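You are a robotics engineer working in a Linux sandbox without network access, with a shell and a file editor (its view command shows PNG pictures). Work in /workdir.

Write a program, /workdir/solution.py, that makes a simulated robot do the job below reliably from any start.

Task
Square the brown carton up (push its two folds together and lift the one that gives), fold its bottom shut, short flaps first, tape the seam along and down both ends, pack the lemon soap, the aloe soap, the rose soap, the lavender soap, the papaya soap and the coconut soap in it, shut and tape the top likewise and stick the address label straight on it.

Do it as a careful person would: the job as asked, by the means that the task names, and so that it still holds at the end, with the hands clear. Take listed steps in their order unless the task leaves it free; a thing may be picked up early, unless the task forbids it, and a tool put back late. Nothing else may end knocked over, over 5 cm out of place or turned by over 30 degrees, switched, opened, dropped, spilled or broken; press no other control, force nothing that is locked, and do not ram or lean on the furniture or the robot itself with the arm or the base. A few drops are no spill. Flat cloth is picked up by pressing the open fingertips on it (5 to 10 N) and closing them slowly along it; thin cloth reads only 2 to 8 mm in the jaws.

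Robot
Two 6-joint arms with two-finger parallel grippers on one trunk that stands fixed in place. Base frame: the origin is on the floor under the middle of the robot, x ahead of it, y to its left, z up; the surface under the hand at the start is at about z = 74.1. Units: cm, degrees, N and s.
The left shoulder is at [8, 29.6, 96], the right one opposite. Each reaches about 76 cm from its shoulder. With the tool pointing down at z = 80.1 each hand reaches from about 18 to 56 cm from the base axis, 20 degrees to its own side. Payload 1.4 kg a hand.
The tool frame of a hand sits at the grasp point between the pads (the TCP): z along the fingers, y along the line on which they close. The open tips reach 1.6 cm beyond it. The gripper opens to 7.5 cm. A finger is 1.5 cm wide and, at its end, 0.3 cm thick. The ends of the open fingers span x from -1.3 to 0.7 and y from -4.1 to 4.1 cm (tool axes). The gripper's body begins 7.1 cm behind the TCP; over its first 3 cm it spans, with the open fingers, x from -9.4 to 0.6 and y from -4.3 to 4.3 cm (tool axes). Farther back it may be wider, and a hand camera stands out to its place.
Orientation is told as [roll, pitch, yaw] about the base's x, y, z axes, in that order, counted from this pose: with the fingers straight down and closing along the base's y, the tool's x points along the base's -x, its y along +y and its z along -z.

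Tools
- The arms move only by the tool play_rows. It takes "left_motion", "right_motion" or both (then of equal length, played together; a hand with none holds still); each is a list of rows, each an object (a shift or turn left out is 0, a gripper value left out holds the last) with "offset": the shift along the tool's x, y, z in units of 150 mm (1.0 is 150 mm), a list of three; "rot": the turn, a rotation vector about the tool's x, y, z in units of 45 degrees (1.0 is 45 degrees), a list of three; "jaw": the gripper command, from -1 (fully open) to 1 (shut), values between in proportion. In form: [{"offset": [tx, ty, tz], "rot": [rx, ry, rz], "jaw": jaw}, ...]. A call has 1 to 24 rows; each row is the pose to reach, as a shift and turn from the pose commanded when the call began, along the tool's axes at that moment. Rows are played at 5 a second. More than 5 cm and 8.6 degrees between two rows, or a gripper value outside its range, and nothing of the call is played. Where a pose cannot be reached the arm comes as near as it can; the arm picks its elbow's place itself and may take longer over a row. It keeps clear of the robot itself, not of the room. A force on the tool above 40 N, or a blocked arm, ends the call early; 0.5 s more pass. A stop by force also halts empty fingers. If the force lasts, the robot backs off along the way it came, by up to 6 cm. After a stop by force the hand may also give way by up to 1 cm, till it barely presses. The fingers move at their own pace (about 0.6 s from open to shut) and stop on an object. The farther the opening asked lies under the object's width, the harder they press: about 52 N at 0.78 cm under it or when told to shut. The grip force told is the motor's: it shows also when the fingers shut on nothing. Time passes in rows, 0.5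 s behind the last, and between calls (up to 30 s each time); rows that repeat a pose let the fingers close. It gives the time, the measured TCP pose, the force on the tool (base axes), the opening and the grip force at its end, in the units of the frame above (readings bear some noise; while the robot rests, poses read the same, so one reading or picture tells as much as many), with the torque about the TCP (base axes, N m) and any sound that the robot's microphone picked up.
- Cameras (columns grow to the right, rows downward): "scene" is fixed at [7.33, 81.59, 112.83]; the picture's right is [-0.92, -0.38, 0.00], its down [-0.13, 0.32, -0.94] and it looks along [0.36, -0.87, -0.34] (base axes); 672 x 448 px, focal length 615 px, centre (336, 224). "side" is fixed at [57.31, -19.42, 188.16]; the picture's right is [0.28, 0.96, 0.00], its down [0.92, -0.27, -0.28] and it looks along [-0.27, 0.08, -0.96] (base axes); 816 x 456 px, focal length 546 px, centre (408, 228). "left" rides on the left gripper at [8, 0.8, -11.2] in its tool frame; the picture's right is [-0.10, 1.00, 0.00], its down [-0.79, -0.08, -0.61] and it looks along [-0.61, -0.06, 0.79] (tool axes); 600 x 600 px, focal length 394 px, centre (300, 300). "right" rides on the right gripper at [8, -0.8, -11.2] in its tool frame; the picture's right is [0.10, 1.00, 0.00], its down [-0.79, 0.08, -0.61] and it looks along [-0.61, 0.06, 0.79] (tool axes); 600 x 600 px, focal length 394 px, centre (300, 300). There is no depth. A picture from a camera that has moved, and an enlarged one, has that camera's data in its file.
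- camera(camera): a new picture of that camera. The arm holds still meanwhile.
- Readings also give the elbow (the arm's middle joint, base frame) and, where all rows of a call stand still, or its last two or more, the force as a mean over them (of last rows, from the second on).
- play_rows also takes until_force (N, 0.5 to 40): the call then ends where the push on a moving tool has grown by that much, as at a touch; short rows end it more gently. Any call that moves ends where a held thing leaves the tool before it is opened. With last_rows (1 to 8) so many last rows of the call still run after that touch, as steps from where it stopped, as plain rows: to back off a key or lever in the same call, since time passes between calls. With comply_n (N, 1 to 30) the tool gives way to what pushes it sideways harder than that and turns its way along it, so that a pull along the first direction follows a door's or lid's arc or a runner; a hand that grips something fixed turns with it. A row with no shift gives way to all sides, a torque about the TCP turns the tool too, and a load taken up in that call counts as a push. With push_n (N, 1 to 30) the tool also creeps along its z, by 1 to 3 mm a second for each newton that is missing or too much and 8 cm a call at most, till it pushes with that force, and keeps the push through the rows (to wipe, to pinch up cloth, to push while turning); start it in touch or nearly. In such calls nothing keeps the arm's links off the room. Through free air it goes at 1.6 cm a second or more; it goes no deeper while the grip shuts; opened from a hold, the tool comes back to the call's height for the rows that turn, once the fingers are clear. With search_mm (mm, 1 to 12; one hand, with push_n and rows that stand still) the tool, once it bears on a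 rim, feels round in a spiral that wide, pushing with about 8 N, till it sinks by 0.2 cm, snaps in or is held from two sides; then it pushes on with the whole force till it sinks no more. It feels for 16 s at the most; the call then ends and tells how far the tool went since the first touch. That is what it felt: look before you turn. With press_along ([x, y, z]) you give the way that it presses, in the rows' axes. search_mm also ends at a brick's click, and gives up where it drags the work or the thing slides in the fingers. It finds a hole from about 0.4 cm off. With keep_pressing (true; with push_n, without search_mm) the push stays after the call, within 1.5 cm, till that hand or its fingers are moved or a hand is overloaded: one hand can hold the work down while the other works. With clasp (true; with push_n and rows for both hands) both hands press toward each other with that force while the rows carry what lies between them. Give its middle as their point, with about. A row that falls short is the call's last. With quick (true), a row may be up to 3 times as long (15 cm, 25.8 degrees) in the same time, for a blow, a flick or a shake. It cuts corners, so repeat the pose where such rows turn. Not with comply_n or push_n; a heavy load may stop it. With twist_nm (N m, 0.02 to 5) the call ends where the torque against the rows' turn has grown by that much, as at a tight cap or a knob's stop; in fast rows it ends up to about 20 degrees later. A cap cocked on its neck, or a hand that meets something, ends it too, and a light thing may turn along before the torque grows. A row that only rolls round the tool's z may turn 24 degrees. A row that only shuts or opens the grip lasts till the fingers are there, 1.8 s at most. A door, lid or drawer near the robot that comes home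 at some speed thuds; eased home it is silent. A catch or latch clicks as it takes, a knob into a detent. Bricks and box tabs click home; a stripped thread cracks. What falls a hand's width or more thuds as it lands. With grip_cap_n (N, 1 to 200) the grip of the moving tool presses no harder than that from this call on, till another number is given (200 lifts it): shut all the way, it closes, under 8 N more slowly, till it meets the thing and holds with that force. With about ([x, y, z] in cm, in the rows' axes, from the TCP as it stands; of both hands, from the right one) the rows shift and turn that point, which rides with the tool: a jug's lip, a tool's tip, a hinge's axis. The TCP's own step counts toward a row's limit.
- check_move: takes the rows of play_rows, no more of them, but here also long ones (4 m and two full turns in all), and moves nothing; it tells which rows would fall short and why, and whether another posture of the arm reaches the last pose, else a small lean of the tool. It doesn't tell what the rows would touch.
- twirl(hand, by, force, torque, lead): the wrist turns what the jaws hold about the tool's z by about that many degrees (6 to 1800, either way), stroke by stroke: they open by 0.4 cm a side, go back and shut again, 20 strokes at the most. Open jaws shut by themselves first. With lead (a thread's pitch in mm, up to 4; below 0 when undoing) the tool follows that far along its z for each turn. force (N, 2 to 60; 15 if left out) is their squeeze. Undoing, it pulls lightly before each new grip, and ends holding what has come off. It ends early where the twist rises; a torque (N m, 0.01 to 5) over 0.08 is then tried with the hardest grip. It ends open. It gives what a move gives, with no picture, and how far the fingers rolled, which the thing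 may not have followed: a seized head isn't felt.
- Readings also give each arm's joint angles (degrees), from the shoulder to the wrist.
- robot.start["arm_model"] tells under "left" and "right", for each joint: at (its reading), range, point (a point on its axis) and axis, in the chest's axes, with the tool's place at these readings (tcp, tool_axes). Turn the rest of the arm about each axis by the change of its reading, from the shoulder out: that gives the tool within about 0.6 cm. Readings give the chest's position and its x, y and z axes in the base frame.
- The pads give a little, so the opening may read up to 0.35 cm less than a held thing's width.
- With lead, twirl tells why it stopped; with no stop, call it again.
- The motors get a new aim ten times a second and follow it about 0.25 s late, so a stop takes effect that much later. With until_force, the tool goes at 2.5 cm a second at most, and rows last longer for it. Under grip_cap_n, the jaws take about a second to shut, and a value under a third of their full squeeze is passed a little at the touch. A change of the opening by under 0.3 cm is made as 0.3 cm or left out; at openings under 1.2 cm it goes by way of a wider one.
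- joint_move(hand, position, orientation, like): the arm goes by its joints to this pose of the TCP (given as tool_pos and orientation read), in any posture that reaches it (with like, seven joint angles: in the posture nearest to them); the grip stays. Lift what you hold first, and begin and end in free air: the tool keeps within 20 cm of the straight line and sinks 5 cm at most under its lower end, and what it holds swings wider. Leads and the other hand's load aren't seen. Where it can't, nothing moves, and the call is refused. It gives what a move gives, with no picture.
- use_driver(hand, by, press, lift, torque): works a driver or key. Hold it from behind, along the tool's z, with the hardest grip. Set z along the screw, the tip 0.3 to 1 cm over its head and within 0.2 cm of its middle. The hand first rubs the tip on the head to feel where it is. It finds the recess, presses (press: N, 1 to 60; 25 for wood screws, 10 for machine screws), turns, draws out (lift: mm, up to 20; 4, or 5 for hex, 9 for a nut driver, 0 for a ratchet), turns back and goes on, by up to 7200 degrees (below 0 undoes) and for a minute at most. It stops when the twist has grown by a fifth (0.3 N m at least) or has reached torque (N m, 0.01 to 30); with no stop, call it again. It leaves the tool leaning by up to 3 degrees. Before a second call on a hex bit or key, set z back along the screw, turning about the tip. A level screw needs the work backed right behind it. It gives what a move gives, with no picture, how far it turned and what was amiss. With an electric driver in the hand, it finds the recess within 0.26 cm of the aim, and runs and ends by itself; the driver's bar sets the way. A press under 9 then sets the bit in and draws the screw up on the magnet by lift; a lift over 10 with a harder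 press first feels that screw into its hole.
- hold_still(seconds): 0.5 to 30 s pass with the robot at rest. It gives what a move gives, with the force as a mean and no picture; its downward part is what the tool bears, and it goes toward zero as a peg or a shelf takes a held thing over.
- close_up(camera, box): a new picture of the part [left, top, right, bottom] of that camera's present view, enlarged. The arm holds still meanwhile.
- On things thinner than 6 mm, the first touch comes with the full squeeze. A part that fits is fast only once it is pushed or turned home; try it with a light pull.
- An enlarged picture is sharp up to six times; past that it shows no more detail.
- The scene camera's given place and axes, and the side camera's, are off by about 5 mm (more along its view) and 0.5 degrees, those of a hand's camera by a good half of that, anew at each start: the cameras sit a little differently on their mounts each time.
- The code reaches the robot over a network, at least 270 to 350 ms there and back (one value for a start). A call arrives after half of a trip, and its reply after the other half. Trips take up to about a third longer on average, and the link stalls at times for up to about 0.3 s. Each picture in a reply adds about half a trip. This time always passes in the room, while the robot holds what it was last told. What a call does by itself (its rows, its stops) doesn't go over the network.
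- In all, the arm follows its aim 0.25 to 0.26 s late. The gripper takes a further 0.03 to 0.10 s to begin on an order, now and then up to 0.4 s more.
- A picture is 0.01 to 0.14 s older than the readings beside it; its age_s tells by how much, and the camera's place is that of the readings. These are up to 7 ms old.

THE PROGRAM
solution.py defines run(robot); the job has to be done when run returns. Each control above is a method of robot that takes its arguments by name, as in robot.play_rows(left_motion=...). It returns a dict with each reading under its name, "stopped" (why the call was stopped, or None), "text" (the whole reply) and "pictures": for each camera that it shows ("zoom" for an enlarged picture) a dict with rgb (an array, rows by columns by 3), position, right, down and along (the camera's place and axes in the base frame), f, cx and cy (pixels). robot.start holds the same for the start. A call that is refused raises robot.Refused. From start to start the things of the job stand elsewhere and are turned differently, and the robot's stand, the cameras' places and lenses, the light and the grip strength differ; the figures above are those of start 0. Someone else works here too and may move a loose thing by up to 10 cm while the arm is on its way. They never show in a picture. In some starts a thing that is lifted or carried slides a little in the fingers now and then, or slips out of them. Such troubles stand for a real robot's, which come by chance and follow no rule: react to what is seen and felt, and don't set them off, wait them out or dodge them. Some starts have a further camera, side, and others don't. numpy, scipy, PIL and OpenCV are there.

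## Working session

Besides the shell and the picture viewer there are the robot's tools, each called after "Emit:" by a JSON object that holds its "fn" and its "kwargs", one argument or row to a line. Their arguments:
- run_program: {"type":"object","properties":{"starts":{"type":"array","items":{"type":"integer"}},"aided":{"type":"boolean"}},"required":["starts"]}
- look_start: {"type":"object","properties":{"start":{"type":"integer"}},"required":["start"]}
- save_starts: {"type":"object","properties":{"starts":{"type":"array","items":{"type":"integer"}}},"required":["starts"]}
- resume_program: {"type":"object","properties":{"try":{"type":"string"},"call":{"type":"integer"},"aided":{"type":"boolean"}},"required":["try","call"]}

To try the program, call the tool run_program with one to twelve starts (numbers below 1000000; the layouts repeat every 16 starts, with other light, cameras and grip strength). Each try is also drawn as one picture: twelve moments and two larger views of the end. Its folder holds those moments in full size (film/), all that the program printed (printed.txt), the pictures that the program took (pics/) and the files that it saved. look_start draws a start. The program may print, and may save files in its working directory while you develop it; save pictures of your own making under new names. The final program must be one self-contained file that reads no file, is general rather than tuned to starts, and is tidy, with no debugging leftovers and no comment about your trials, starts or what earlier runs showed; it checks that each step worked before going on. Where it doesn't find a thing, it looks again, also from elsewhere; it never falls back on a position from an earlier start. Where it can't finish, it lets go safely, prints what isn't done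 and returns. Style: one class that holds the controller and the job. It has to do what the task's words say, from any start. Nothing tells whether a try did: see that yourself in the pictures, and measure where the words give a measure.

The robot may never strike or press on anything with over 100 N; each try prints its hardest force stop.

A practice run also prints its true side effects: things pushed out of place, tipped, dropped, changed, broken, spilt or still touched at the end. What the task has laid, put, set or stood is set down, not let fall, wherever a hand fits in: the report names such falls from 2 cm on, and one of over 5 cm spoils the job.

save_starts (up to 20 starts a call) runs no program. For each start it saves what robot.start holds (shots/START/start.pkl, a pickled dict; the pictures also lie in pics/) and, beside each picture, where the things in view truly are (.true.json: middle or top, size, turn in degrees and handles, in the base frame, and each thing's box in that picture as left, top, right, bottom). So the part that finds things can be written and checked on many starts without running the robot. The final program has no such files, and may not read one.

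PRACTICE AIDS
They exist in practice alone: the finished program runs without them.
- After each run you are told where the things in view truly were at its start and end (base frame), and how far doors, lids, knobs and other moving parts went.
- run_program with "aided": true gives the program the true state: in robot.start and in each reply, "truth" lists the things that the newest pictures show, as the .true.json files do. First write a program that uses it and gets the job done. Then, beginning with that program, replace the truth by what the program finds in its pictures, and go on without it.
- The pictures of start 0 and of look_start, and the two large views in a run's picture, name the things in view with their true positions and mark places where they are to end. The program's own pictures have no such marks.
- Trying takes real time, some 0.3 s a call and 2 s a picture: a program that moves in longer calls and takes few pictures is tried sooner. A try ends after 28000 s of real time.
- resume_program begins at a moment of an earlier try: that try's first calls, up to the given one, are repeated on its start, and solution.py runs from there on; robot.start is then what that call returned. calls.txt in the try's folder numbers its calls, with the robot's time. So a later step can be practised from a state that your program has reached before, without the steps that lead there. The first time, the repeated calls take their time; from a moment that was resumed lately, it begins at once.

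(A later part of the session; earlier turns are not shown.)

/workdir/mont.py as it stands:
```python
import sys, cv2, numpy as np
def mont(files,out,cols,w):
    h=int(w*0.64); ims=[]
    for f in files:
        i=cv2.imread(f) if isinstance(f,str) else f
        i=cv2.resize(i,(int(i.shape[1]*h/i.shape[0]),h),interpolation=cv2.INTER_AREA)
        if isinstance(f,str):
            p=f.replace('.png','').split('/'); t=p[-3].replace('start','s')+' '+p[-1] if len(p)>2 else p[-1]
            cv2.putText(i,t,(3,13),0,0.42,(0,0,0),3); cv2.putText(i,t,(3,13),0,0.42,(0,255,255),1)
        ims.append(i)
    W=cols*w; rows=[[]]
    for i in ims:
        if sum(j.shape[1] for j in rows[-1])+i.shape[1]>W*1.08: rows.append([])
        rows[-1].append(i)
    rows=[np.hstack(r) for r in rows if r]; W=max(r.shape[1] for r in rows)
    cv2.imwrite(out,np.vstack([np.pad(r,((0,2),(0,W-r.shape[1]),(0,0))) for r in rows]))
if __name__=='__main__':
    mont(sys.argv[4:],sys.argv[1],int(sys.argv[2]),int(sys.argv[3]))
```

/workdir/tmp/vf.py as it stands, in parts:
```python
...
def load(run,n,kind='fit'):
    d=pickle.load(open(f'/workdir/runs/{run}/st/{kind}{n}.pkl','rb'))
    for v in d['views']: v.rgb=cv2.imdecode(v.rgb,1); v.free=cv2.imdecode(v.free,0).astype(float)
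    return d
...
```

Emit:
{"fn": "run_program", "kwargs": {
  "starts": [118,119,120,121,122,123,124,125]
}}

```text
start 118: the program ran to its end; ended at 2110 s after 956 calls; force stops 0; side effects: none; picture: runs/094_start118/film.png
truly, at the start (base frame, cm): brown carton middle [42.0, -5.1, 75.4], turned -78.0 degrees; lemon soap middle [45.6, 21.0, 77.9], turned 19.0 degrees; brown carton inside top [37.7, -6.1, 83.6], turned -78.0 degrees; aloe soap middle [54.0, 23.9, 77.9], turned 19.0 degrees; rose soap middle [42.4, 30.3, 77.9], turned 19.0 degrees; lavender soap middle [50.8, 33.2, 77.9], turned 19.0 degrees; papaya soap middle [39.2, 39.6, 77.9], turned 19.0 degrees; coconut soap middle [47.6, 42.5, 77.9], turned 19.0 degrees; address label middle [51.4, -56.1, 83.9], turned -80.0 degrees; brown carton left bottom flap middle [32.9, -4.0, 76.1], turned to 0.0 degrees (shut 90.0, open 0.0); brown carton front bottom flap middle [33.1, -7.1, 75.4], turned to 0.0 degrees (shut 90.0, open 0.0); brown carton left wall middle [41.4, -2.2, 76.1], turned to 2.0 degrees (shut 90.0, open 0.0); brown carton back bottom flap middle [36.5, -22.7, 76.4], turned to 0.0 degrees (shut 90.0, open 0.0); brown carton right bottom flap middle [37.5, -25.6, 75.7], turned to -0.0 degrees (shut 90.0, open 0.0); brown carton back wall middle [45.4, -20.8, 76.4], turned to 178.0 degrees (shut 90.0, open 0.0); soap board middle [46.8, 31.2, 75.8], turned 19.0 degrees
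truly, at the end (base frame, cm): brown carton middle [48.0, -1.8, 80.5], turned -47.0 degrees; lemon soap middle [48.6, -8.9, 77.5], turned 42.0 degrees; brown carton inside top [42.1, -7.4, 76.0], turned -47.0 degrees; aloe soap middle [43.7, -13.3, 77.5], turned 42.0 degrees; rose soap middle [42.7, -3.6, 77.4], turned 42.0 degrees; lavender soap middle [37.6, -8.2, 77.4], turned 44.0 degrees; papaya soap middle [46.7, -7.0, 80.5], turned -138.0 degrees; coconut soap middle [41.7, -10.9, 80.5], turned 41.0 degrees; address label middle [38.8, -9.9, 85.8], turned 43.0 degrees; brown carton back top flap middle [39.1, -10.3, 85.5], turned to 90.2 degrees (shut 90.0, open 0.0); brown carton back wall middle [36.1, -13.1, 80.5], turned to 90.2 degrees (shut 90.0, open 0.0); soap board middle [46.8, 31.2, 75.8], turned 19.0 degrees; brown carton right top flap middle [47.0, -12.6, 85.2], turned to 90.0 degrees (shut 90.0, open 0.0); red tape gun middle [46.8, -42.8, 79.2], turned 11.0 degrees; brown carton right wall middle [49.8, -15.6, 80.5], turned to 89.8 degrees (shut 90.0, open 0.0); brown carton left top flap middle [37.2, -2.3, 85.2], turned to 90.0 degrees (shut 90.0, open 0.0)
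truly, parts that move: brown carton left bottom flap turns from 90 (shut) to 0 (open) degrees: 0 at the start, -1.6 to 159 on the way, 89.7 at the end; brown carton front bottom flap turns from 90 (shut) to 0 (open) degrees: 0 at the start, 0 to 90.5 on the way, 90 at the end; brown carton left wall turns from 90 (shut) to 0 (open) degrees: 2 at the start, 2 to 135 on the way, 89.8 at the end; brown carton back bottom flap turns from 90 (shut) to 0 (open) degrees: 0 at the start, -8.8 to 90.4 on the way, 90 at the end; brown carton right bottom flap turns from 90 (shut) to 0 (open) degrees: -0 at the start, -0.9 to 153.4 on the way, 89.7 at the end; brown carton back wall turns from 90 (shut) to 0 (open) degrees: 178 at the start, 45 to 178 on the way, 90.2 at the end; brown carton left top flap turns from 90 (shut) to 0 (open) degrees: 0 at the start, 0 to 138.4 on the way, 90 at the end; brown carton front top flap turns from 90 (shut) to 0 (open) degrees: 0 at the start, -1.3 to 90.3 on the way, 90.2 at the end
pack: stopped in row 3 (left hand): the held thing left the tool; the commanded pose is now the measured one
recover: stopped in row 1 (left hand): the held thing left the tool; the commanded pose is now the measured one

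start 119: the program ran to its end; ended at 1963 s after 939 calls; force stops 0; side effects: none; picture: runs/094_start119/film.png
truly, at the start (base frame, cm): brown carton middle [42.4, -3.9, 74.3], turned -97.0 degrees; lemon soap middle [41.0, 38.6, 76.8], turned -97.0 degrees; brown carton inside top [38.0, -3.4, 82.5], turned -97.0 degrees; aloe soap middle [40.0, 30.1, 76.8], turned -97.0 degrees; rose soap middle [50.7, 37.5, 76.8], turned -97.0 degrees; lavender soap middle [49.6, 28.9, 76.8], turned -97.0 degrees; papaya soap middle [60.3, 36.3, 76.8], turned -97.0 degrees; coconut soap middle [59.3, 27.7, 76.8], turned -97.0 degrees; address label middle [49.3, -54.3, 82.7], turned -85.0 degrees; brown carton left bottom flap middle [34.1, 0.1, 75.0], turned to 0.0 degrees (shut 90.0, open 0.0); brown carton front bottom flap middle [33.3, -2.8, 74.3], turned to 0.0 degrees (shut 90.0, open 0.0); brown carton back bottom flap middle [31.3, -18.7, 75.3], turned to 0.0 degrees (shut 90.0, open 0.0); brown carton left wall middle [42.8, -0.9, 75.0], turned to 2.0 degrees (shut 90.0, open 0.0); brown carton back wall middle [40.4, -19.8, 75.3], turned to 178.0 degrees (shut 90.0, open 0.0); brown carton left top flap middle [51.4, -2.0, 75.0], turned to 0.0 degrees (shut 90.0, open 0.0); brown carton front top flap middle [51.5, -5.1, 74.3], turned to 0.0 degrees (shut 90.0, open 0.0)
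truly, at the end (base frame, cm): brown carton middle [46.6, -2.9, 79.4], turned -46.0 degrees; lemon soap middle [48.1, -11.4, 76.4], turned -137.0 degrees; brown carton inside top [40.8, -8.6, 74.9], turned -46.0 degrees; aloe soap middle [43.0, -14.9, 76.4], turned -138.0 degrees; rose soap middle [42.9, -5.9, 76.3], turned -135.0 degrees; lavender soap middle [36.4, -9.1, 76.4], turned -138.0 degrees; papaya soap middle [45.2, -8.3, 79.5], turned -136.0 degrees; coconut soap middle [40.6, -12.3, 79.6], turned -142.0 degrees; address label middle [37.9, -11.3, 84.7], turned 44.0 degrees; brown carton back top flap middle [37.8, -11.5, 84.4], turned to 90.2 degrees (shut 90.0, open 0.0); brown carton back wall middle [34.9, -14.3, 79.4], turned to 90.3 degrees (shut 90.0, open 0.0); brown carton right top flap middle [45.7, -13.7, 84.0], turned to 89.9 degrees (shut 90.0, open 0.0); red tape gun middle [45.9, -40.8, 78.1], turned 4.0 degrees; brown carton right wall middle [48.5, -16.7, 79.4], turned to 89.7 degrees (shut 90.0, open 0.0); soap board middle [49.6, 33.2, 74.7], turned -97.0 degrees; brown carton left top flap middle [35.8, -3.5, 84.0], turned to 89.9 degrees (shut 90.0, open 0.0)
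truly, parts that move: brown carton left bottom flap turns from 90 (shut) to 0 (open) degrees: 0 at the start, -1.4 to 154.3 on the way, 89.7 at the end; brown carton front bottom flap turns from 90 (shut) to 0 (open) degrees: 0 at the start, 0 to 90.4 on the way, 90 at the end; brown carton back bottom flap turns from 90 (shut) to 0 (open) degrees: 0 at the start, -12.2 to 90.5 on the way, 90 at the end; brown carton left wall turns from 90 (shut) to 0 (open) degrees: 2 at the start, 2 to 135 on the way, 89.7 at the end; brown carton back wall turns from 90 (shut) to 0 (open) degrees: 178 at the start, 45 to 178 on the way, 90.3 at the end; brown carton left top flap turns from 90 (shut) to 0 (open) degrees: 0 at the start, -1.9 to 137.3 on the way, 89.9 at the end; brown carton front top flap turns from 90 (shut) to 0 (open) degrees: 0 at the start, -0.3 to 90.3 on the way, 90.2 at the end; brown carton back top flap turns from 90 (shut) to 0 (open) degrees: 0 at the start, 0 to 90.3 on the way, 90.2 at the end

start 120: the program ran to its end; ended at 2076 s after 1023 calls; force stops 0; side effects: none; picture: runs/094_start120/film.png
truly, at the start (base frame, cm): brown carton middle [44.8, 3.8, 73.8], turned -92.0 degrees; lemon soap middle [54.9, 39.3, 76.1], turned -79.0 degrees; brown carton inside top [40.3, 3.9, 81.9], turned -92.0 degrees; aloe soap middle [56.7, 30.8, 76.1], turned -79.0 degrees; rose soap middle [64.6, 41.3, 76.1], turned -79.0 degrees; lavender soap middle [66.4, 32.8, 76.1], turned -79.0 degrees; papaya soap middle [74.3, 43.2, 76.1], turned -79.0 degrees; coconut soap middle [76.1, 34.7, 76.1], turned -79.0 degrees; address label middle [47.0, -47.2, 82.2], turned -92.0 degrees; brown carton back bottom flap middle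 [35.1, -11.9, 74.7], turned to 0.0 degrees (shut 90.0, open 0.0); brown carton front bottom flap middle [35.7, 4.1, 73.8], turned to 0.0 degrees (shut 90.0, open 0.0); brown carton left bottom flap middle [36.2, 7.1, 74.4], turned to 0.0 degrees (shut 90.0, open 0.0); brown carton back wall middle [44.2, -12.2, 74.7], turned to 178.0 degrees (shut 90.0, open 0.0); brown carton left wall middle [44.9, 6.8, 74.4], turned to 2.0 degrees (shut 90.0, open 0.0); brown carton back top flap middle [53.4, -12.5, 74.7], turned to 0.0 degrees (shut 90.0, open 0.0); brown carton front top flap middle [53.9, 3.5, 73.8], turned to 0.0 degrees (shut 90.0, open 0.0)
truly, at the end (base frame, cm): brown carton middle [48.1, -2.6, 78.8], turned -47.0 degrees; aloe soap middle [43.5, -14.1, 75.7], turned -140.0 degrees; rose soap middle [42.7, -4.6, 75.6], turned -136.0 degrees; lavender soap middle [37.5, -7.9, 75.7], turned -142.0 degrees; papaya soap middle [46.3, -7.1, 78.5], turned -140.0 degrees; coconut soap middle [40.8, -11.7, 78.5], turned -139.0 degrees; address label middle [39.2, -10.7, 84.1], turned 43.0 degrees; brown carton back top flap middle [39.1, -10.9, 83.9], turned to 90.2 degrees (shut 90.0, open 0.0); brown carton back wall middle [36.1, -13.7, 78.8], turned to 90.0 degrees (shut 90.0, open 0.0); red tape gun middle [45.5, -33.4, 77.6], turned -2.0 degrees; brown carton right top flap middle [46.9, -13.4, 83.5], turned to 89.9 degrees (shut 90.0, open 0.0); packing tool board middle [45.8, -40.8, 74.1], turned -92.0 degrees; brown carton right wall middle [49.7, -16.4, 78.8], turned to 90.0 degrees (shut 90.0, open 0.0); label feeder middle [49.6, -47.3, 78.4], turned -92.0 degrees; brown carton left top flap middle [37.3, -2.9, 83.5], turned to 90.0 degrees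 (shut 90.0, open 0.0); brown carton front top flap middle [45.1, -5.4, 83.9], turned to 90.2 degrees (shut 90.0, open 0.0)
truly, parts that move: brown carton back bottom flap turns from 90 (shut) to 0 (open) degrees: 0 at the start, -14.6 to 90.4 on the way, 90 at the end; brown carton front bottom flap turns from 90 (shut) to 0 (open) degrees: 0 at the start, 0 to 90.4 on the way, 90 at the end; brown carton left bottom flap turns from 90 (shut) to 0 (open) degrees: 0 at the start, -0.9 to 154.4 on the way, 89.7 at the end; brown carton back wall turns from 90 (shut) to 0 (open) degrees: 178 at the start, 45 to 178 on the way, 90 at the end; brown carton left wall turns from 90 (shut) to 0 (open) degrees: 2 at the start, 2 to 135 on the way, 90 at the end; brown carton back top flap turns from 90 (shut) to 0 (open) degrees: 0 at the start, -2.6 to 90.3 on the way, 90.2 at the end; brown carton front top flap turns from 90 (shut) to 0 (open) degrees: 0 at the start, 0 to 90.3 on the way, 90.2 at the end; brown carton left top flap turns from 90 (shut) to 0 (open) degrees: 0 at the start, -0.9 to 140.8 on the way, 90 at the end

start 121: the program ran to its end; ended at 1973 s after 941 calls; force stops 0; side effects: none; picture: runs/094_start121/film.png
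truly, at the start (base frame, cm): brown carton middle [39.3, -3.3, 74.2], turned -87.0 degrees; lemon soap middle [47.9, 20.5, 76.7], turned 42.0 degrees; brown carton inside top [34.9, -3.5, 82.4], turned -87.0 degrees; aloe soap middle [54.1, 26.2, 76.7], turned 42.0 degrees; rose soap middle [40.7, 28.4, 76.7], turned 42.0 degrees; lavender soap middle [46.9, 34.0, 76.7], turned 42.0 degrees; papaya soap middle [33.5, 36.3, 76.7], turned 42.0 degrees; coconut soap middle [39.7, 41.9, 76.7], turned 42.0 degrees; address label middle [46.0, -53.9, 82.6], turned -87.0 degrees; brown carton left bottom flap middle [30.4, -0.7, 74.9], turned to 0.0 degrees (shut 90.0, open 0.0); brown carton front bottom flap middle [30.2, -3.7, 74.2], turned to 0.0 degrees (shut 90.0, open 0.0); soap board middle [44.2, 30.8, 74.6], turned 42.0 degrees; brown carton left wall middle [39.2, -0.2, 74.9], turned to 2.0 degrees (shut 90.0, open 0.0); brown carton back bottom flap middle [31.1, -19.7, 75.2], turned to 0.0 degrees (shut 90.0, open 0.0); brown carton right bottom flap middle [31.6, -22.7, 74.5], turned to -0.0 degrees (shut 90.0, open 0.0); brown carton back wall middle [40.2, -19.2, 75.2], turned to 178.0 degrees (shut 90.0, open 0.0)
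truly, at the end (base frame, cm): brown carton middle [46.5, -3.3, 79.3], turned -48.0 degrees; lemon soap middle [47.0, -10.6, 76.2], turned 41.0 degrees; brown carton inside top [40.4, -8.8, 74.8], turned -48.0 degrees; aloe soap middle [42.4, -14.7, 76.2], turned 41.0 degrees; rose soap middle [41.3, -5.1, 76.2], turned 39.0 degrees; lavender soap middle [36.4, -8.6, 76.2], turned 40.0 degrees; papaya soap middle [44.8, -8.2, 79.2], turned 40.0 degrees; address label middle [37.6, -11.4, 84.5], turned 41.0 degrees; brown carton back top flap middle [37.4, -11.5, 84.3], turned to 90.2 degrees (shut 90.0, open 0.0); brown carton back wall middle [34.4, -14.3, 79.3], turned to 90.2 degrees (shut 90.0, open 0.0); red tape gun middle [43.2, -40.3, 78.0], turned 3.0 degrees; brown carton right top flap middle [45.2, -14.1, 83.9], turned to 89.9 degrees (shut 90.0, open 0.0); soap board middle [44.2, 30.8, 74.6], turned 42.0 degrees; brown carton right wall middle [47.9, -17.1, 79.3], turned to 89.8 degrees (shut 90.0, open 0.0); packing tool board middle [44.2, -47.6, 74.6], turned -87.0 degrees; brown carton left top flap middle [35.7, -3.5, 83.9], turned to 89.9 degrees (shut 90.0, open 0.0)
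truly, parts that move: brown carton left bottom flap turns from 90 (shut) to 0 (open) degrees: 0 at the start, -0.9 to 158.1 on the way, 89.7 at the end; brown carton front bottom flap turns from 90 (shut) to 0 (open) degrees: 0 at the start, -1.7 to 90.4 on the way, 90 at the end; brown carton left wall turns from 90 (shut) to 0 (open) degrees: 2 at the start, 2 to 135 on the way, 89.8 at the end; brown carton back bottom flap turns from 90 (shut) to 0 (open) degrees: 0 at the start, -12.6 to 90.3 on the way, 90 at the end; brown carton right bottom flap turns from 90 (shut) to 0 (open) degrees: -0 at the start, -2 to 150.4 on the way, 89.7 at the end; brown carton back wall turns from 90 (shut) to 0 (open) degrees: 178 at the start, 45 to 178 on the way, 90.2 at the end; brown carton left top flap turns from 90 (shut) to 0 (open) degrees: 0 at the start, -1.6 to 139 on the way, 89.9 at the end; brown carton front top flap turns from 90 (shut) to 0 (open) degrees: 0 at the start, -0.1 to 90.3 on the way, 90.2 at the end

start 122: the program ran to its end; ended at 2047 s after 932 calls; force stops 0; side effects: none; picture: runs/094_start122/film.png
truly, at the start (base frame, cm): brown carton middle [40.1, 2.7, 75.4], turned -107.0 degrees; lemon soap middle [30.9, 36.9, 77.8], turned -105.0 degrees; brown carton inside top [35.8, 4.0, 83.5], turned -107.0 degrees; aloe soap middle [28.6, 28.0, 77.8], turned -105.0 degrees; rose soap middle [40.9, 34.3, 77.8], turned -105.0 degrees; lavender soap middle [38.6, 25.4, 77.8], turned -105.0 degrees; papaya soap middle [51.0, 31.7, 77.8], turned -105.0 degrees; coconut soap middle [48.6, 22.8, 77.8], turned -105.0 degrees; address label middle [39.8, -53.0, 83.8], turned -95.0 degrees; brown carton back bottom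 flap middle [26.5, -9.8, 76.3], turned to 0.0 degrees (shut 90.0, open 0.0); brown carton right bottom flap middle [26.0, -12.8, 75.6], turned to -0.0 degrees (shut 90.0, open 0.0); brown carton back wall middle [35.3, -12.6, 76.3], turned to 178.0 degrees (shut 90.0, open 0.0); brown carton front bottom flap middle [31.3, 5.4, 75.4], turned to 0.0 degrees (shut 90.0, open 0.0); soap board middle [39.2, 30.0, 75.7], turned -105.0 degrees; brown carton left bottom flap middle [32.6, 8.2, 76.0], turned to 0.0 degrees (shut 90.0, open 0.0); brown carton left wall middle [41.0, 5.5, 76.0], turned to 2.0 degrees (shut 90.0, open 0.0)
truly, at the end (base frame, cm): brown carton middle [47.1, -2.1, 80.4], turned -45.0 degrees; lemon soap middle [48.2, -10.5, 77.5], turned -135.0 degrees; brown carton inside top [41.3, -7.8, 76.0], turned -45.0 degrees; aloe soap middle [44.1, -14.7, 77.5], turned -135.0 degrees; rose soap middle [43.0, -5.5, 77.3], turned -135.0 degrees; lavender soap middle [37.1, -8.1, 77.4], turned -137.0 degrees; papaya soap middle [45.7, -7.6, 80.5], turned -136.0 degrees; coconut soap middle [41.1, -11.6, 80.5], turned -135.0 degrees; address label middle [38.5, -10.4, 85.7], turned 44.0 degrees; red tape gun middle [39.2, -39.1, 79.2], turned -6.0 degrees; soap board middle [39.2, 30.0, 75.7], turned -105.0 degrees; brown carton back top flap middle [38.4, -10.8, 85.5], turned to 90.2 degrees (shut 90.0, open 0.0); brown carton back wall middle [35.5, -13.6, 80.4], turned to 90.3 degrees (shut 90.0, open 0.0); brown carton right top flap middle [46.3, -12.9, 85.1], turned to 89.9 degrees (shut 90.0, open 0.0); packing tool board middle [38.9, -46.5, 75.7], turned -95.0 degrees; brown carton right wall middle [49.2, -15.8, 80.4], turned to 89.7 degrees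 (shut 90.0, open 0.0)
truly, parts that move: brown carton back bottom flap turns from 90 (shut) to 0 (open) degrees: 0 at the start, -14 to 90.5 on the way, 90 at the end; brown carton right bottom flap turns from 90 (shut) to 0 (open) degrees: -0 at the start, -1.9 to 155.5 on the way, 89.7 at the end; brown carton back wall turns from 90 (shut) to 0 (open) degrees: 178 at the start, 45 to 178 on the way, 90.3 at the end; brown carton front bottom flap turns from 90 (shut) to 0 (open) degrees: 0 at the start, 0 to 90.6 on the way, 90 at the end; brown carton left bottom flap turns from 90 (shut) to 0 (open) degrees: 0 at the start, -0.5 to 159.3 on the way, 89.7 at the end; brown carton left wall turns from 90 (shut) to 0 (open) degrees: 2 at the start, 2 to 135 on the way, 89.7 at the end; brown carton left top flap turns from 90 (shut) to 0 (open) degrees: 0 at the start, -2 to 137.9 on the way, 89.9 at the end; brown carton back top flap turns from 90 (shut) to 0 (open) degrees: 0 at the start, -0.3 to 90.3 on the way, 90.2 at the end

start 123: the program ran to its end; ended at 2009 s after 965 calls; force stops 0; side effects: none; picture: runs/094_start123/film.png
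truly, at the start (base frame, cm): brown carton middle [36.6, -11.3, 75.4], turned -96.0 degrees; lemon soap middle [47.1, 11.0, 77.7], turned 7.0 degrees; brown carton inside top [32.1, -10.9, 83.6], turned -96.0 degrees; aloe soap middle [55.5, 12.0, 77.7], turned 7.0 degrees; rose soap middle [46.0, 20.9, 77.7], turned 7.0 degrees; lavender soap middle [54.4, 21.8, 77.7], turned 7.0 degrees; papaya soap middle [44.9, 30.7, 77.7], turned 7.0 degrees; coconut soap middle [53.2, 31.7, 77.7], turned 7.0 degrees; address label middle [35.5, -62.4, 83.8], turned -96.0 degrees; brown carton left bottom flap middle [28.2, -7.4, 76.1], turned to 0.0 degrees (shut 90.0, open 0.0); brown carton front bottom flap middle [27.5, -10.4, 75.4], turned to 0.0 degrees (shut 90.0, open 0.0); brown carton left wall middle [36.9, -8.3, 76.1], turned to 2.0 degrees (shut 90.0, open 0.0); brown carton back bottom flap middle [25.9, -26.3, 76.3], turned to 0.0 degrees (shut 90.0, open 0.0); brown carton back wall middle [35.0, -27.2, 76.3], turned to 178.0 degrees (shut 90.0, open 0.0); brown carton right bottom flap middle [26.0, -29.3, 75.7], turned to -0.0 degrees (shut 90.0, open 0.0); brown carton left top flap middle [45.6, -9.2, 76.1], turned to 0.0 degrees (shut 90.0, open 0.0)
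truly, at the end (base frame, cm): brown carton middle [46.8, -4.0, 80.5], turned -48.0 degrees; lemon soap middle [47.2, -12.1, 77.3], turned 37.0 degrees; brown carton inside top [40.7, -9.5, 76.0], turned -48.0 degrees; aloe soap middle [42.8, -16.1, 77.3], turned 39.0 degrees; rose soap middle [42.0, -7.2, 77.2], turned -140.0 degrees; lavender soap middle [38.0, -10.8, 77.2], turned -137.0 degrees; papaya soap middle [44.8, -9.4, 80.1], turned -140.0 degrees; coconut soap middle [40.2, -12.7, 80.1], turned 39.0 degrees; address label middle [37.5, -12.2, 85.7], turned 40.0 degrees; brown carton back top flap middle [37.5, -12.1, 85.5], turned to 90.2 degrees (shut 90.0, open 0.0); brown carton back wall middle [34.5, -14.8, 80.5], turned to 89.5 degrees (shut 90.0, open 0.0); red tape gun middle [34.7, -48.3, 79.2], turned -6.0 degrees; brown carton right top flap middle [45.4, -14.7, 85.1], turned to 89.9 degrees (shut 90.0, open 0.0); brown carton right wall middle [48.1, -17.8, 80.5], turned to 90.5 degrees (shut 90.0, open 0.0); brown carton front top flap middle [43.7, -6.7, 85.5], turned to 90.2 degrees (shut 90.0, open 0.0); brown carton left top flap middle [35.8, -4.1, 84.4], turned to 99.7 degrees (shut 90.0, open 0.0)
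truly, parts that move: brown carton left bottom flap turns from 90 (shut) to 0 (open) degrees: 0 at the start, -0.9 to 157.4 on the way, 89.7 at the end; brown carton front bottom flap turns from 90 (shut) to 0 (open) degrees: 0 at the start, -0.2 to 90.4 on the way, 90 at the end; brown carton left wall turns from 90 (shut) to 0 (open) degrees: 2 at the start, 2 to 135 on the way, 90.5 at the end; brown carton back bottom flap turns from 90 (shut) to 0 (open) degrees: 0 at the start, -16.4 to 90.3 on the way, 90 at the end; brown carton back wall turns from 90 (shut) to 0 (open) degrees: 178 at the start, 45 to 178 on the way, 89.5 at the end; brown carton right bottom flap turns from 90 (shut) to 0 (open) degrees: -0 at the start, -2.1 to 149.2 on the way, 89.7 at the end; brown carton left top flap turns from 90 (shut) to 0 (open) degrees: 0 at the start, -1.4 to 172 on the way, 99.7 at the end; brown carton front top flap turns from 90 (shut) to 0 (open) degrees: 0 at the start, 0 to 90.2 on the way, 90.2 at the end
stand_up: the carton has moved

start 124: the program ran to its end; ended at 2043 s after 936 calls; force stops 0; side effects: none; picture: runs/094_start124/film.png
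truly, at the start (base frame, cm): brown carton middle [36.4, 8.6, 75.2], turned -91.0 degrees; lemon soap middle [29.6, 29.0, 77.5], turned -9.0 degrees; brown carton inside top [31.9, 8.7, 83.4], turned -91.0 degrees; aloe soap middle [39.1, 27.4, 77.5], turned -9.0 degrees; rose soap middle [31.4, 39.8, 77.5], turned -9.0 degrees; lavender soap middle [40.9, 38.3, 77.5], turned -9.0 degrees; papaya soap middle [33.2, 50.7, 77.5], turned -9.0 degrees; coconut soap middle [42.7, 49.1, 77.5], turned -9.0 degrees; address label middle [39.1, -42.4, 83.7], turned -91.0 degrees; brown carton back bottom flap middle [26.9, -7.2, 76.2], turned to 0.0 degrees (shut 90.0, open 0.0); soap board middle [36.0, 38.4, 75.6], turned -9.0 degrees; brown carton front bottom flap middle [27.3, 8.8, 75.2], turned to 0.0 degrees (shut 90.0, open 0.0); brown carton back wall middle [36.0, -7.4, 76.2], turned to 178.0 degrees (shut 90.0, open 0.0); brown carton left bottom flap middle [27.7, 11.8, 75.9], turned to 0.0 degrees (shut 90.0, open 0.0); brown carton right bottom flap middle [27.2, -10.2, 75.5], turned to -0.0 degrees (shut 90.0, open 0.0); brown carton left wall middle [36.5, 11.6, 75.9], turned to 2.0 degrees (shut 90.0, open 0.0)
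truly, at the end (base frame, cm): brown carton middle [45.1, 0.7, 80.3], turned -44.0 degrees; lemon soap middle [45.9, -6.9, 77.2], turned -134.0 degrees; brown carton inside top [39.4, -5.2, 75.8], turned -44.0 degrees; aloe soap middle [41.1, -11.1, 77.2], turned 46.0 degrees; rose soap middle [39.5, -1.2, 77.2], turned -134.0 degrees; lavender soap middle [35.5, -5.4, 77.2], turned -133.0 degrees; papaya soap middle [43.2, -4.2, 80.1], turned -135.0 degrees; coconut soap middle [38.7, -8.3, 80.1], turned -134.0 degrees; address label middle [36.4, -8.2, 85.6], turned 46.0 degrees; red tape gun middle [37.7, -28.4, 79.1], turned 0.0 degrees; label feeder middle [41.7, -42.4, 79.9], turned -91.0 degrees; soap board middle [36.0, 38.4, 75.6], turned -9.0 degrees; packing tool board middle [37.8, -36.0, 75.6], turned -91.0 degrees; brown carton back top flap middle [36.6, -8.2, 85.4], turned to 90.2 degrees (shut 90.0, open 0.0); brown carton back wall middle [33.8, -11.1, 80.3], turned to 90.2 degrees (shut 90.0, open 0.0); brown carton right top flap middle [44.6, -10.1, 85.0], turned to 89.9 degrees (shut 90.0, open 0.0)
truly, parts that move: brown carton back bottom flap turns from 90 (shut) to 0 (open) degrees: 0 at the start, -14.9 to 90.7 on the way, 90 at the end; brown carton front bottom flap turns from 90 (shut) to 0 (open) degrees: 0 at the start, 0 to 90.6 on the way, 90 at the end; brown carton back wall turns from 90 (shut) to 0 (open) degrees: 178 at the start, 45 to 178 on the way, 90.2 at the end; brown carton left bottom flap turns from 90 (shut) to 0 (open) degrees: 0 at the start, 0 to 159.6 on the way, 89.7 at the end; brown carton right bottom flap turns from 90 (shut) to 0 (open) degrees: -0 at the start, -1.3 to 161.3 on the way, 89.7 at the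 end; brown carton left wall turns from 90 (shut) to 0 (open) degrees: 2 at the start, 2 to 135 on the way, 89.8 at the end; brown carton right wall turns from 90 (shut) to 0 (open) degrees: 2 at the start, 2 to 135 on the way, 89.8 at the end; brown carton back top flap turns from 90 (shut) to 0 (open) degrees: 0 at the start, -0.3 to 90.3 on the way, 90.2 at the end

start 125: the program ran to its end; ended at 1751 s after 828 calls; force stops 0; side effects: none; picture: runs/094_start125/film.png
truly, at the start (base frame, cm): brown carton middle [40.9, 5.7, 74.8], turned -88.0 degrees; lemon soap middle [32.9, 26.7, 77.3], turned 8.0 degrees; brown carton inside top [36.4, 5.5, 83.0], turned -88.0 degrees; aloe soap middle [41.2, 27.9, 77.3], turned 8.0 degrees; rose soap middle [31.5, 37.0, 77.3], turned 8.0 degrees; lavender soap middle [39.8, 38.2, 77.3], turned 8.0 degrees; papaya soap middle [30.0, 47.3, 77.3], turned 8.0 degrees; coconut soap middle [38.3, 48.5, 77.3], turned 8.0 degrees; address label middle [46.5, -45.1, 83.3], turned -88.0 degrees; brown carton front bottom flap middle [31.8, 5.4, 74.8], turned to 0.0 degrees (shut 90.0, open 0.0); brown carton left bottom flap middle [32.1, 8.4, 75.5], turned to 0.0 degrees (shut 90.0, open 0.0); brown carton back bottom flap middle [32.3, -10.6, 75.8], turned to 0.0 degrees (shut 90.0, open 0.0); brown carton left wall middle [40.8, 8.7, 75.5], turned to 2.0 degrees (shut 90.0, open 0.0); soap board middle [35.7, 37.0, 75.2], turned 8.0 degrees; brown carton back wall middle [41.4, -10.3, 75.8], turned to 178.0 degrees (shut 90.0, open 0.0); brown carton left top flap middle [49.5, 8.9, 75.5], turned to 0.0 degrees (shut 90.0, open 0.0)
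truly, at the end (base frame, cm): brown carton middle [40.6, 6.4, 79.9], turned -46.0 degrees; lemon soap middle [41.9, -2.1, 76.9], turned 45.0 degrees; brown carton inside top [34.7, 0.8, 75.4], turned -46.0 degrees; aloe soap middle [36.8, -5.4, 76.9], turned 43.0 degrees; rose soap middle [37.1, 3.6, 76.8], turned -134.0 degrees; lavender soap middle [30.9, 1.1, 76.9], turned 44.0 degrees; papaya soap middle [39.1, 0.5, 80.0], turned -136.0 degrees; coconut soap middle [38.3, 48.5, 77.3], turned 8.0 degrees; address label middle [46.5, -45.1, 83.3], turned -88.0 degrees; red tape gun middle [34.9, -41.6, 78.6], turned 56.0 degrees; brown carton left top flap middle [27.2, 8.7, 88.6], turned to -1.4 degrees (shut 90.0, open 0.0); soap board middle [35.7, 37.0, 75.2], turned 8.0 degrees; brown carton back top flap middle [29.3, -5.3, 89.0], turned to 0.7 degrees (shut 90.0, open 0.0); brown carton front top flap middle [40.7, 6.4, 89.0], turned to -0.3 degrees (shut 90.0, open 0.0); brown carton right top flap middle [42.8, -7.6, 88.6], turned to -1.5 degrees (shut 90.0, open 0.0); packing tool board middle [44.8, -38.7, 75.2], turned -88.0 degrees
truly, parts that move: brown carton front bottom flap turns from 90 (shut) to 0 (open) degrees: 0 at the start, -2.7 to 90.6 on the way, 90.2 at the end; brown carton left bottom flap turns from 90 (shut) to 0 (open) degrees: 0 at the start, 0 to 165.4 on the way, 89.9 at the end; brown carton back bottom flap turns from 90 (shut) to 0 (open) degrees: 0 at the start, -15.2 to 90.4 on the way, 90.2 at the end; brown carton left wall turns from 90 (shut) to 0 (open) degrees: 2 at the start, 2 to 135 on the way, 87.6 at the end; brown carton back wall turns from 90 (shut) to 0 (open) degrees: 178 at the start, 45 to 178 on the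 way, 92.4 at the end; brown carton left top flap turns from 90 (shut) to 0 (open) degrees: 0 at the start, -2.6 to 0 on the way, -1.4 at the end; brown carton front top flap turns from 90 (shut) to 0 (open) degrees: 0 at the start, -0.3 to 1.7 on the way, -0.3 at the end; brown carton back top flap turns from 90 (shut) to 0 (open) degrees: 0 at the start, 0 to 1.1 on the way, 0.7 at the end
square_walls: a pose is out of reach
pack: the coconut has moved
pack: the coconut has moved
pack: the coconut has moved
pack: the coconut has moved
pack: the coconut has moved
pack: the left arm can't reach that far
pack: the left arm can't reach that far
pack: the left arm can't reach that far
Stopped: pack keeps failing. Not done: the coconut soap, the top, the label.
```

```bash
cd /workdir && ls runs/094_start125 && ls runs/094_start125/pics | wc -l && ls runs/094_start125/pics | grep png | tail -70 | tr '\n' ' '; tail -100 runs/094_start125/calls.txt | cut -c1-110 | head -50; cat fin.sh
```

```text
calls.txt
film
film.png
pics
printed.txt
solution.py
602
698_zoom.png 703_left.png 704_zoom.png 705_zoom.png 711_left.png 712_zoom.png 713_zoom.png 719_right.png 720_left.png 721_zoom.png 722_zoom.png 726_left.png 731_left.png 733_left.png 735_left.png 739_right.png 740_left.png 741_zoom.png 742_zoom.png 745_left.png 750_left.png 752_left.png 755_left.png 761_right.png 762_left.png 763_zoom.png 764_zoom.png 767_left.png 772_left.png 774_left.png 776_left.png 780_right.png 781_left.png 782_zoom.png 783_zoom.png 786_left.png 791_left.png 793_left.png 795_left.png 801_right.png 802_left.png 803_zoom.png 804_zoom.png 819_left.png 821_left.png 824_left.png 828_right.png 829_left.png 830_zoom.png 832_zoom.png 835_left.png 840_left.png 843_left.png 845_left.png 849_right.png 850_left.png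 851_zoom.png 852_zoom.png 860_right.png 861_left.png 862_zoom.png 863_zoom.png 872_right.png 873_left.png 874_zoom.png 875_zoom.png 883_right.png 884_left.png 885_zoom.png 886_zoom.png 729 1529.8 s camera
730 1531.8 s play_rows
731 1533.8 s play_rows
732 1534.9 s joint_move
733 1539.4 s play_rows
734 1539.7 s camera
735 1542.3 s play_rows
736 1542.7 s camera
737 1545.0 s play_rows
738 1545.3 s camera
739 1548.7 s joint_move
740 1553.6 s play_rows
741 1559.2 s play_rows
742 1563.1 s play_rows
743 1563.4 s camera
744 1563.9 s camera
745 1564.4 s close_up
746 1565.0 s close_up
747 1572.1 s play_rows
748 1577.7 s play_rows
749 1579.2 s play_rows
750 1580.2 s play_rows
751 1581.3 s play_rows
752 1583.7 s play_rows
753 1584.8 s play_rows
754 1587.8 s play_rows
755 1588.8 s play_rows
756 1589.8 s play_rows
757 1592.4 s play_rows
758 1593.9 s play_rows
759 1599.6 s play_rows
760 1600.7 s play_rows
761 1601.0 s camera
762 1603.9 s play_rows
763 1604.3 s camera
764 1610.2 s play_rows
765 1612.4 s play_rows
766 1612.7 s camera
767 1620.0 s play_rows
768 1625.7 s play_rows
769 1629.3 s play_rows
770 1629.6 s camera
771 1630.0 s camera
772 1630.5 s close_up
773 1631.0 s close_up
774 1637.7 s play_rows
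775 1642.9 s play_rows
776 1643.3 s camera
777 1645.2 s play_rows
778 1647.1 s play_rows
#!/bin/bash
# fin.sh RUNPREFIX : montage of the last right, left and zoom pictures of each try
f=""; for d in /workdir/runs/$1*; do for k in right left; do f="$f $d/pics/$(ls $d/pics | grep "_$k.png" | sort -n | tail -1)"; done; done
python3 /workdir/mont.py /workdir/tmp/m.png ${2:-4} ${3:-400} $f
```

```bash
cd /workdir && p=runs/094_start125/pics; python3 mont.py tmp/m.png 4 400 $p/{726,731,733,735,745,750,752,755,767,772,774,776}_left.png
```

```text
(no output)
```

View /workdir/tmp/m.png

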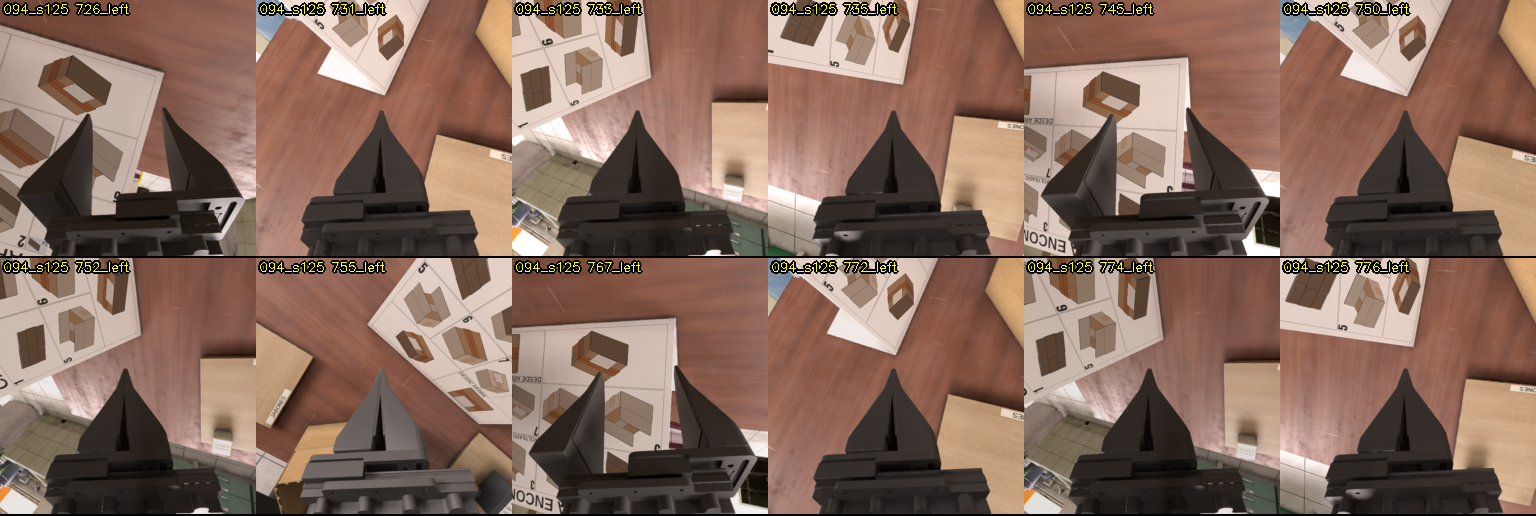

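```bash
cd /workdir && ls runs/094_start125/pics | head -90 | tr '\n' ' '; cat runs/094_start125/pics/000_left.json; echo; ls -d runs/08[3-9]* runs/09* | wc -l; ls runs/087_start88/pics | head -3; df -h /workdir | tail -1; python3 - <<'E'
import pickle,glob,sys
sys.path.insert(0,'/workdir/dev')
import numpy as np
for f in sorted(glob.glob('/workdir/runs/09[23]*/st/0.pkl'))[:5]:
    print(pickle.load(open(f,'rb'))['mount']['left'][:3].round(3).ravel())
E
```

```text
000_left.json 000_left.png 000_right.json 000_right.png 000_scene.json 000_scene.png 000_side.json 000_side.png 006_right.json 006_right.png 009_right.json 009_right.png 011_right.json 011_right.png 014_right.json 014_right.png 016_right.json 016_right.png 019_right.json 019_right.png 021_right.json 021_right.png 024_right.json 024_right.png 026_right.json 026_right.png 028_right.json 028_right.png 031_right.json 031_right.png 034_right.json 034_right.png 036_right.json 036_right.png 039_left.json 039_left.png 041_left.json 041_left.png 044_left.json 044_left.png 046_left.json 046_left.png 049_left.json 049_left.png 051_left.json 051_left.png 054_left.json 054_left.png 056_left.json 056_left.png 059_left.json 059_left.png 061_left.json 061_left.png 064_left.json 064_left.png 066_left.json 066_left.png 068_left.json 068_left.png 069_zoom.json 069_zoom.png 071_zoom.json 071_zoom.png 072_zoom.json 072_zoom.png 073_zoom.json 073_zoom.png 074_zoom.json 074_zoom.png 075_zoom.json 075_zoom.png 079_left.json 079_left.png 080_right.json 080_right.png 081_zoom.json 081_zoom.png 082_zoom.json 082_zoom.png 102_right.json 102_right.png 103_left.json 103_left.png 104_zoom.json 104_zoom.png 105_zoom.json 105_zoom.png 110_left.json 110_left.png {"position": [22.32, 34.34, 113.75], "right": [0.1093, 0.994, 0.0066], "down": [0.7859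, -0.0904, 0.6117], "along": [0.6086, -0.0617, -0.7911], "f": 394.4, "cx": 300.0, "cy": 300.0, "age_s": 0.022}
77
000_left.json
000_left.png
000_right.json
/dev/vda        252G   25G   57G  31% /
[ -0.099  -0.788  -0.607   8.179   0.995  -0.078  -0.06    0.77    0.
  -0.61    0.792 -11.13 ]
[ -0.097  -0.786  -0.61    8.161   0.995  -0.077  -0.059   0.796  -0.
  -0.613   0.79  -11.125]
[-9.8000e-02 -7.8700e-01 -6.0900e-01  8.1820e+00  9.9500e-01 -7.7000e-02
 -6.0000e-02  7.4300e-01  1.0000e-03 -6.1200e-01  7.9100e-01 -1.1124e+01]
[-9.7000e-02 -7.8600e-01 -6.1000e-01  8.1810e+00  9.9500e-01 -7.6000e-02
 -6.1000e-02  7.6400e-01  1.0000e-03 -6.1300e-01  7.9000e-01 -1.1133e+01]
[-9.7000e-02 -7.8600e-01 -6.1000e-01  8.1790e+00  9.9500e-01 -7.7000e-02
 -5.9000e-02  7.4800e-01 -1.0000e-03 -6.1300e-01  7.9000e-01 -1.1132e+01]
```

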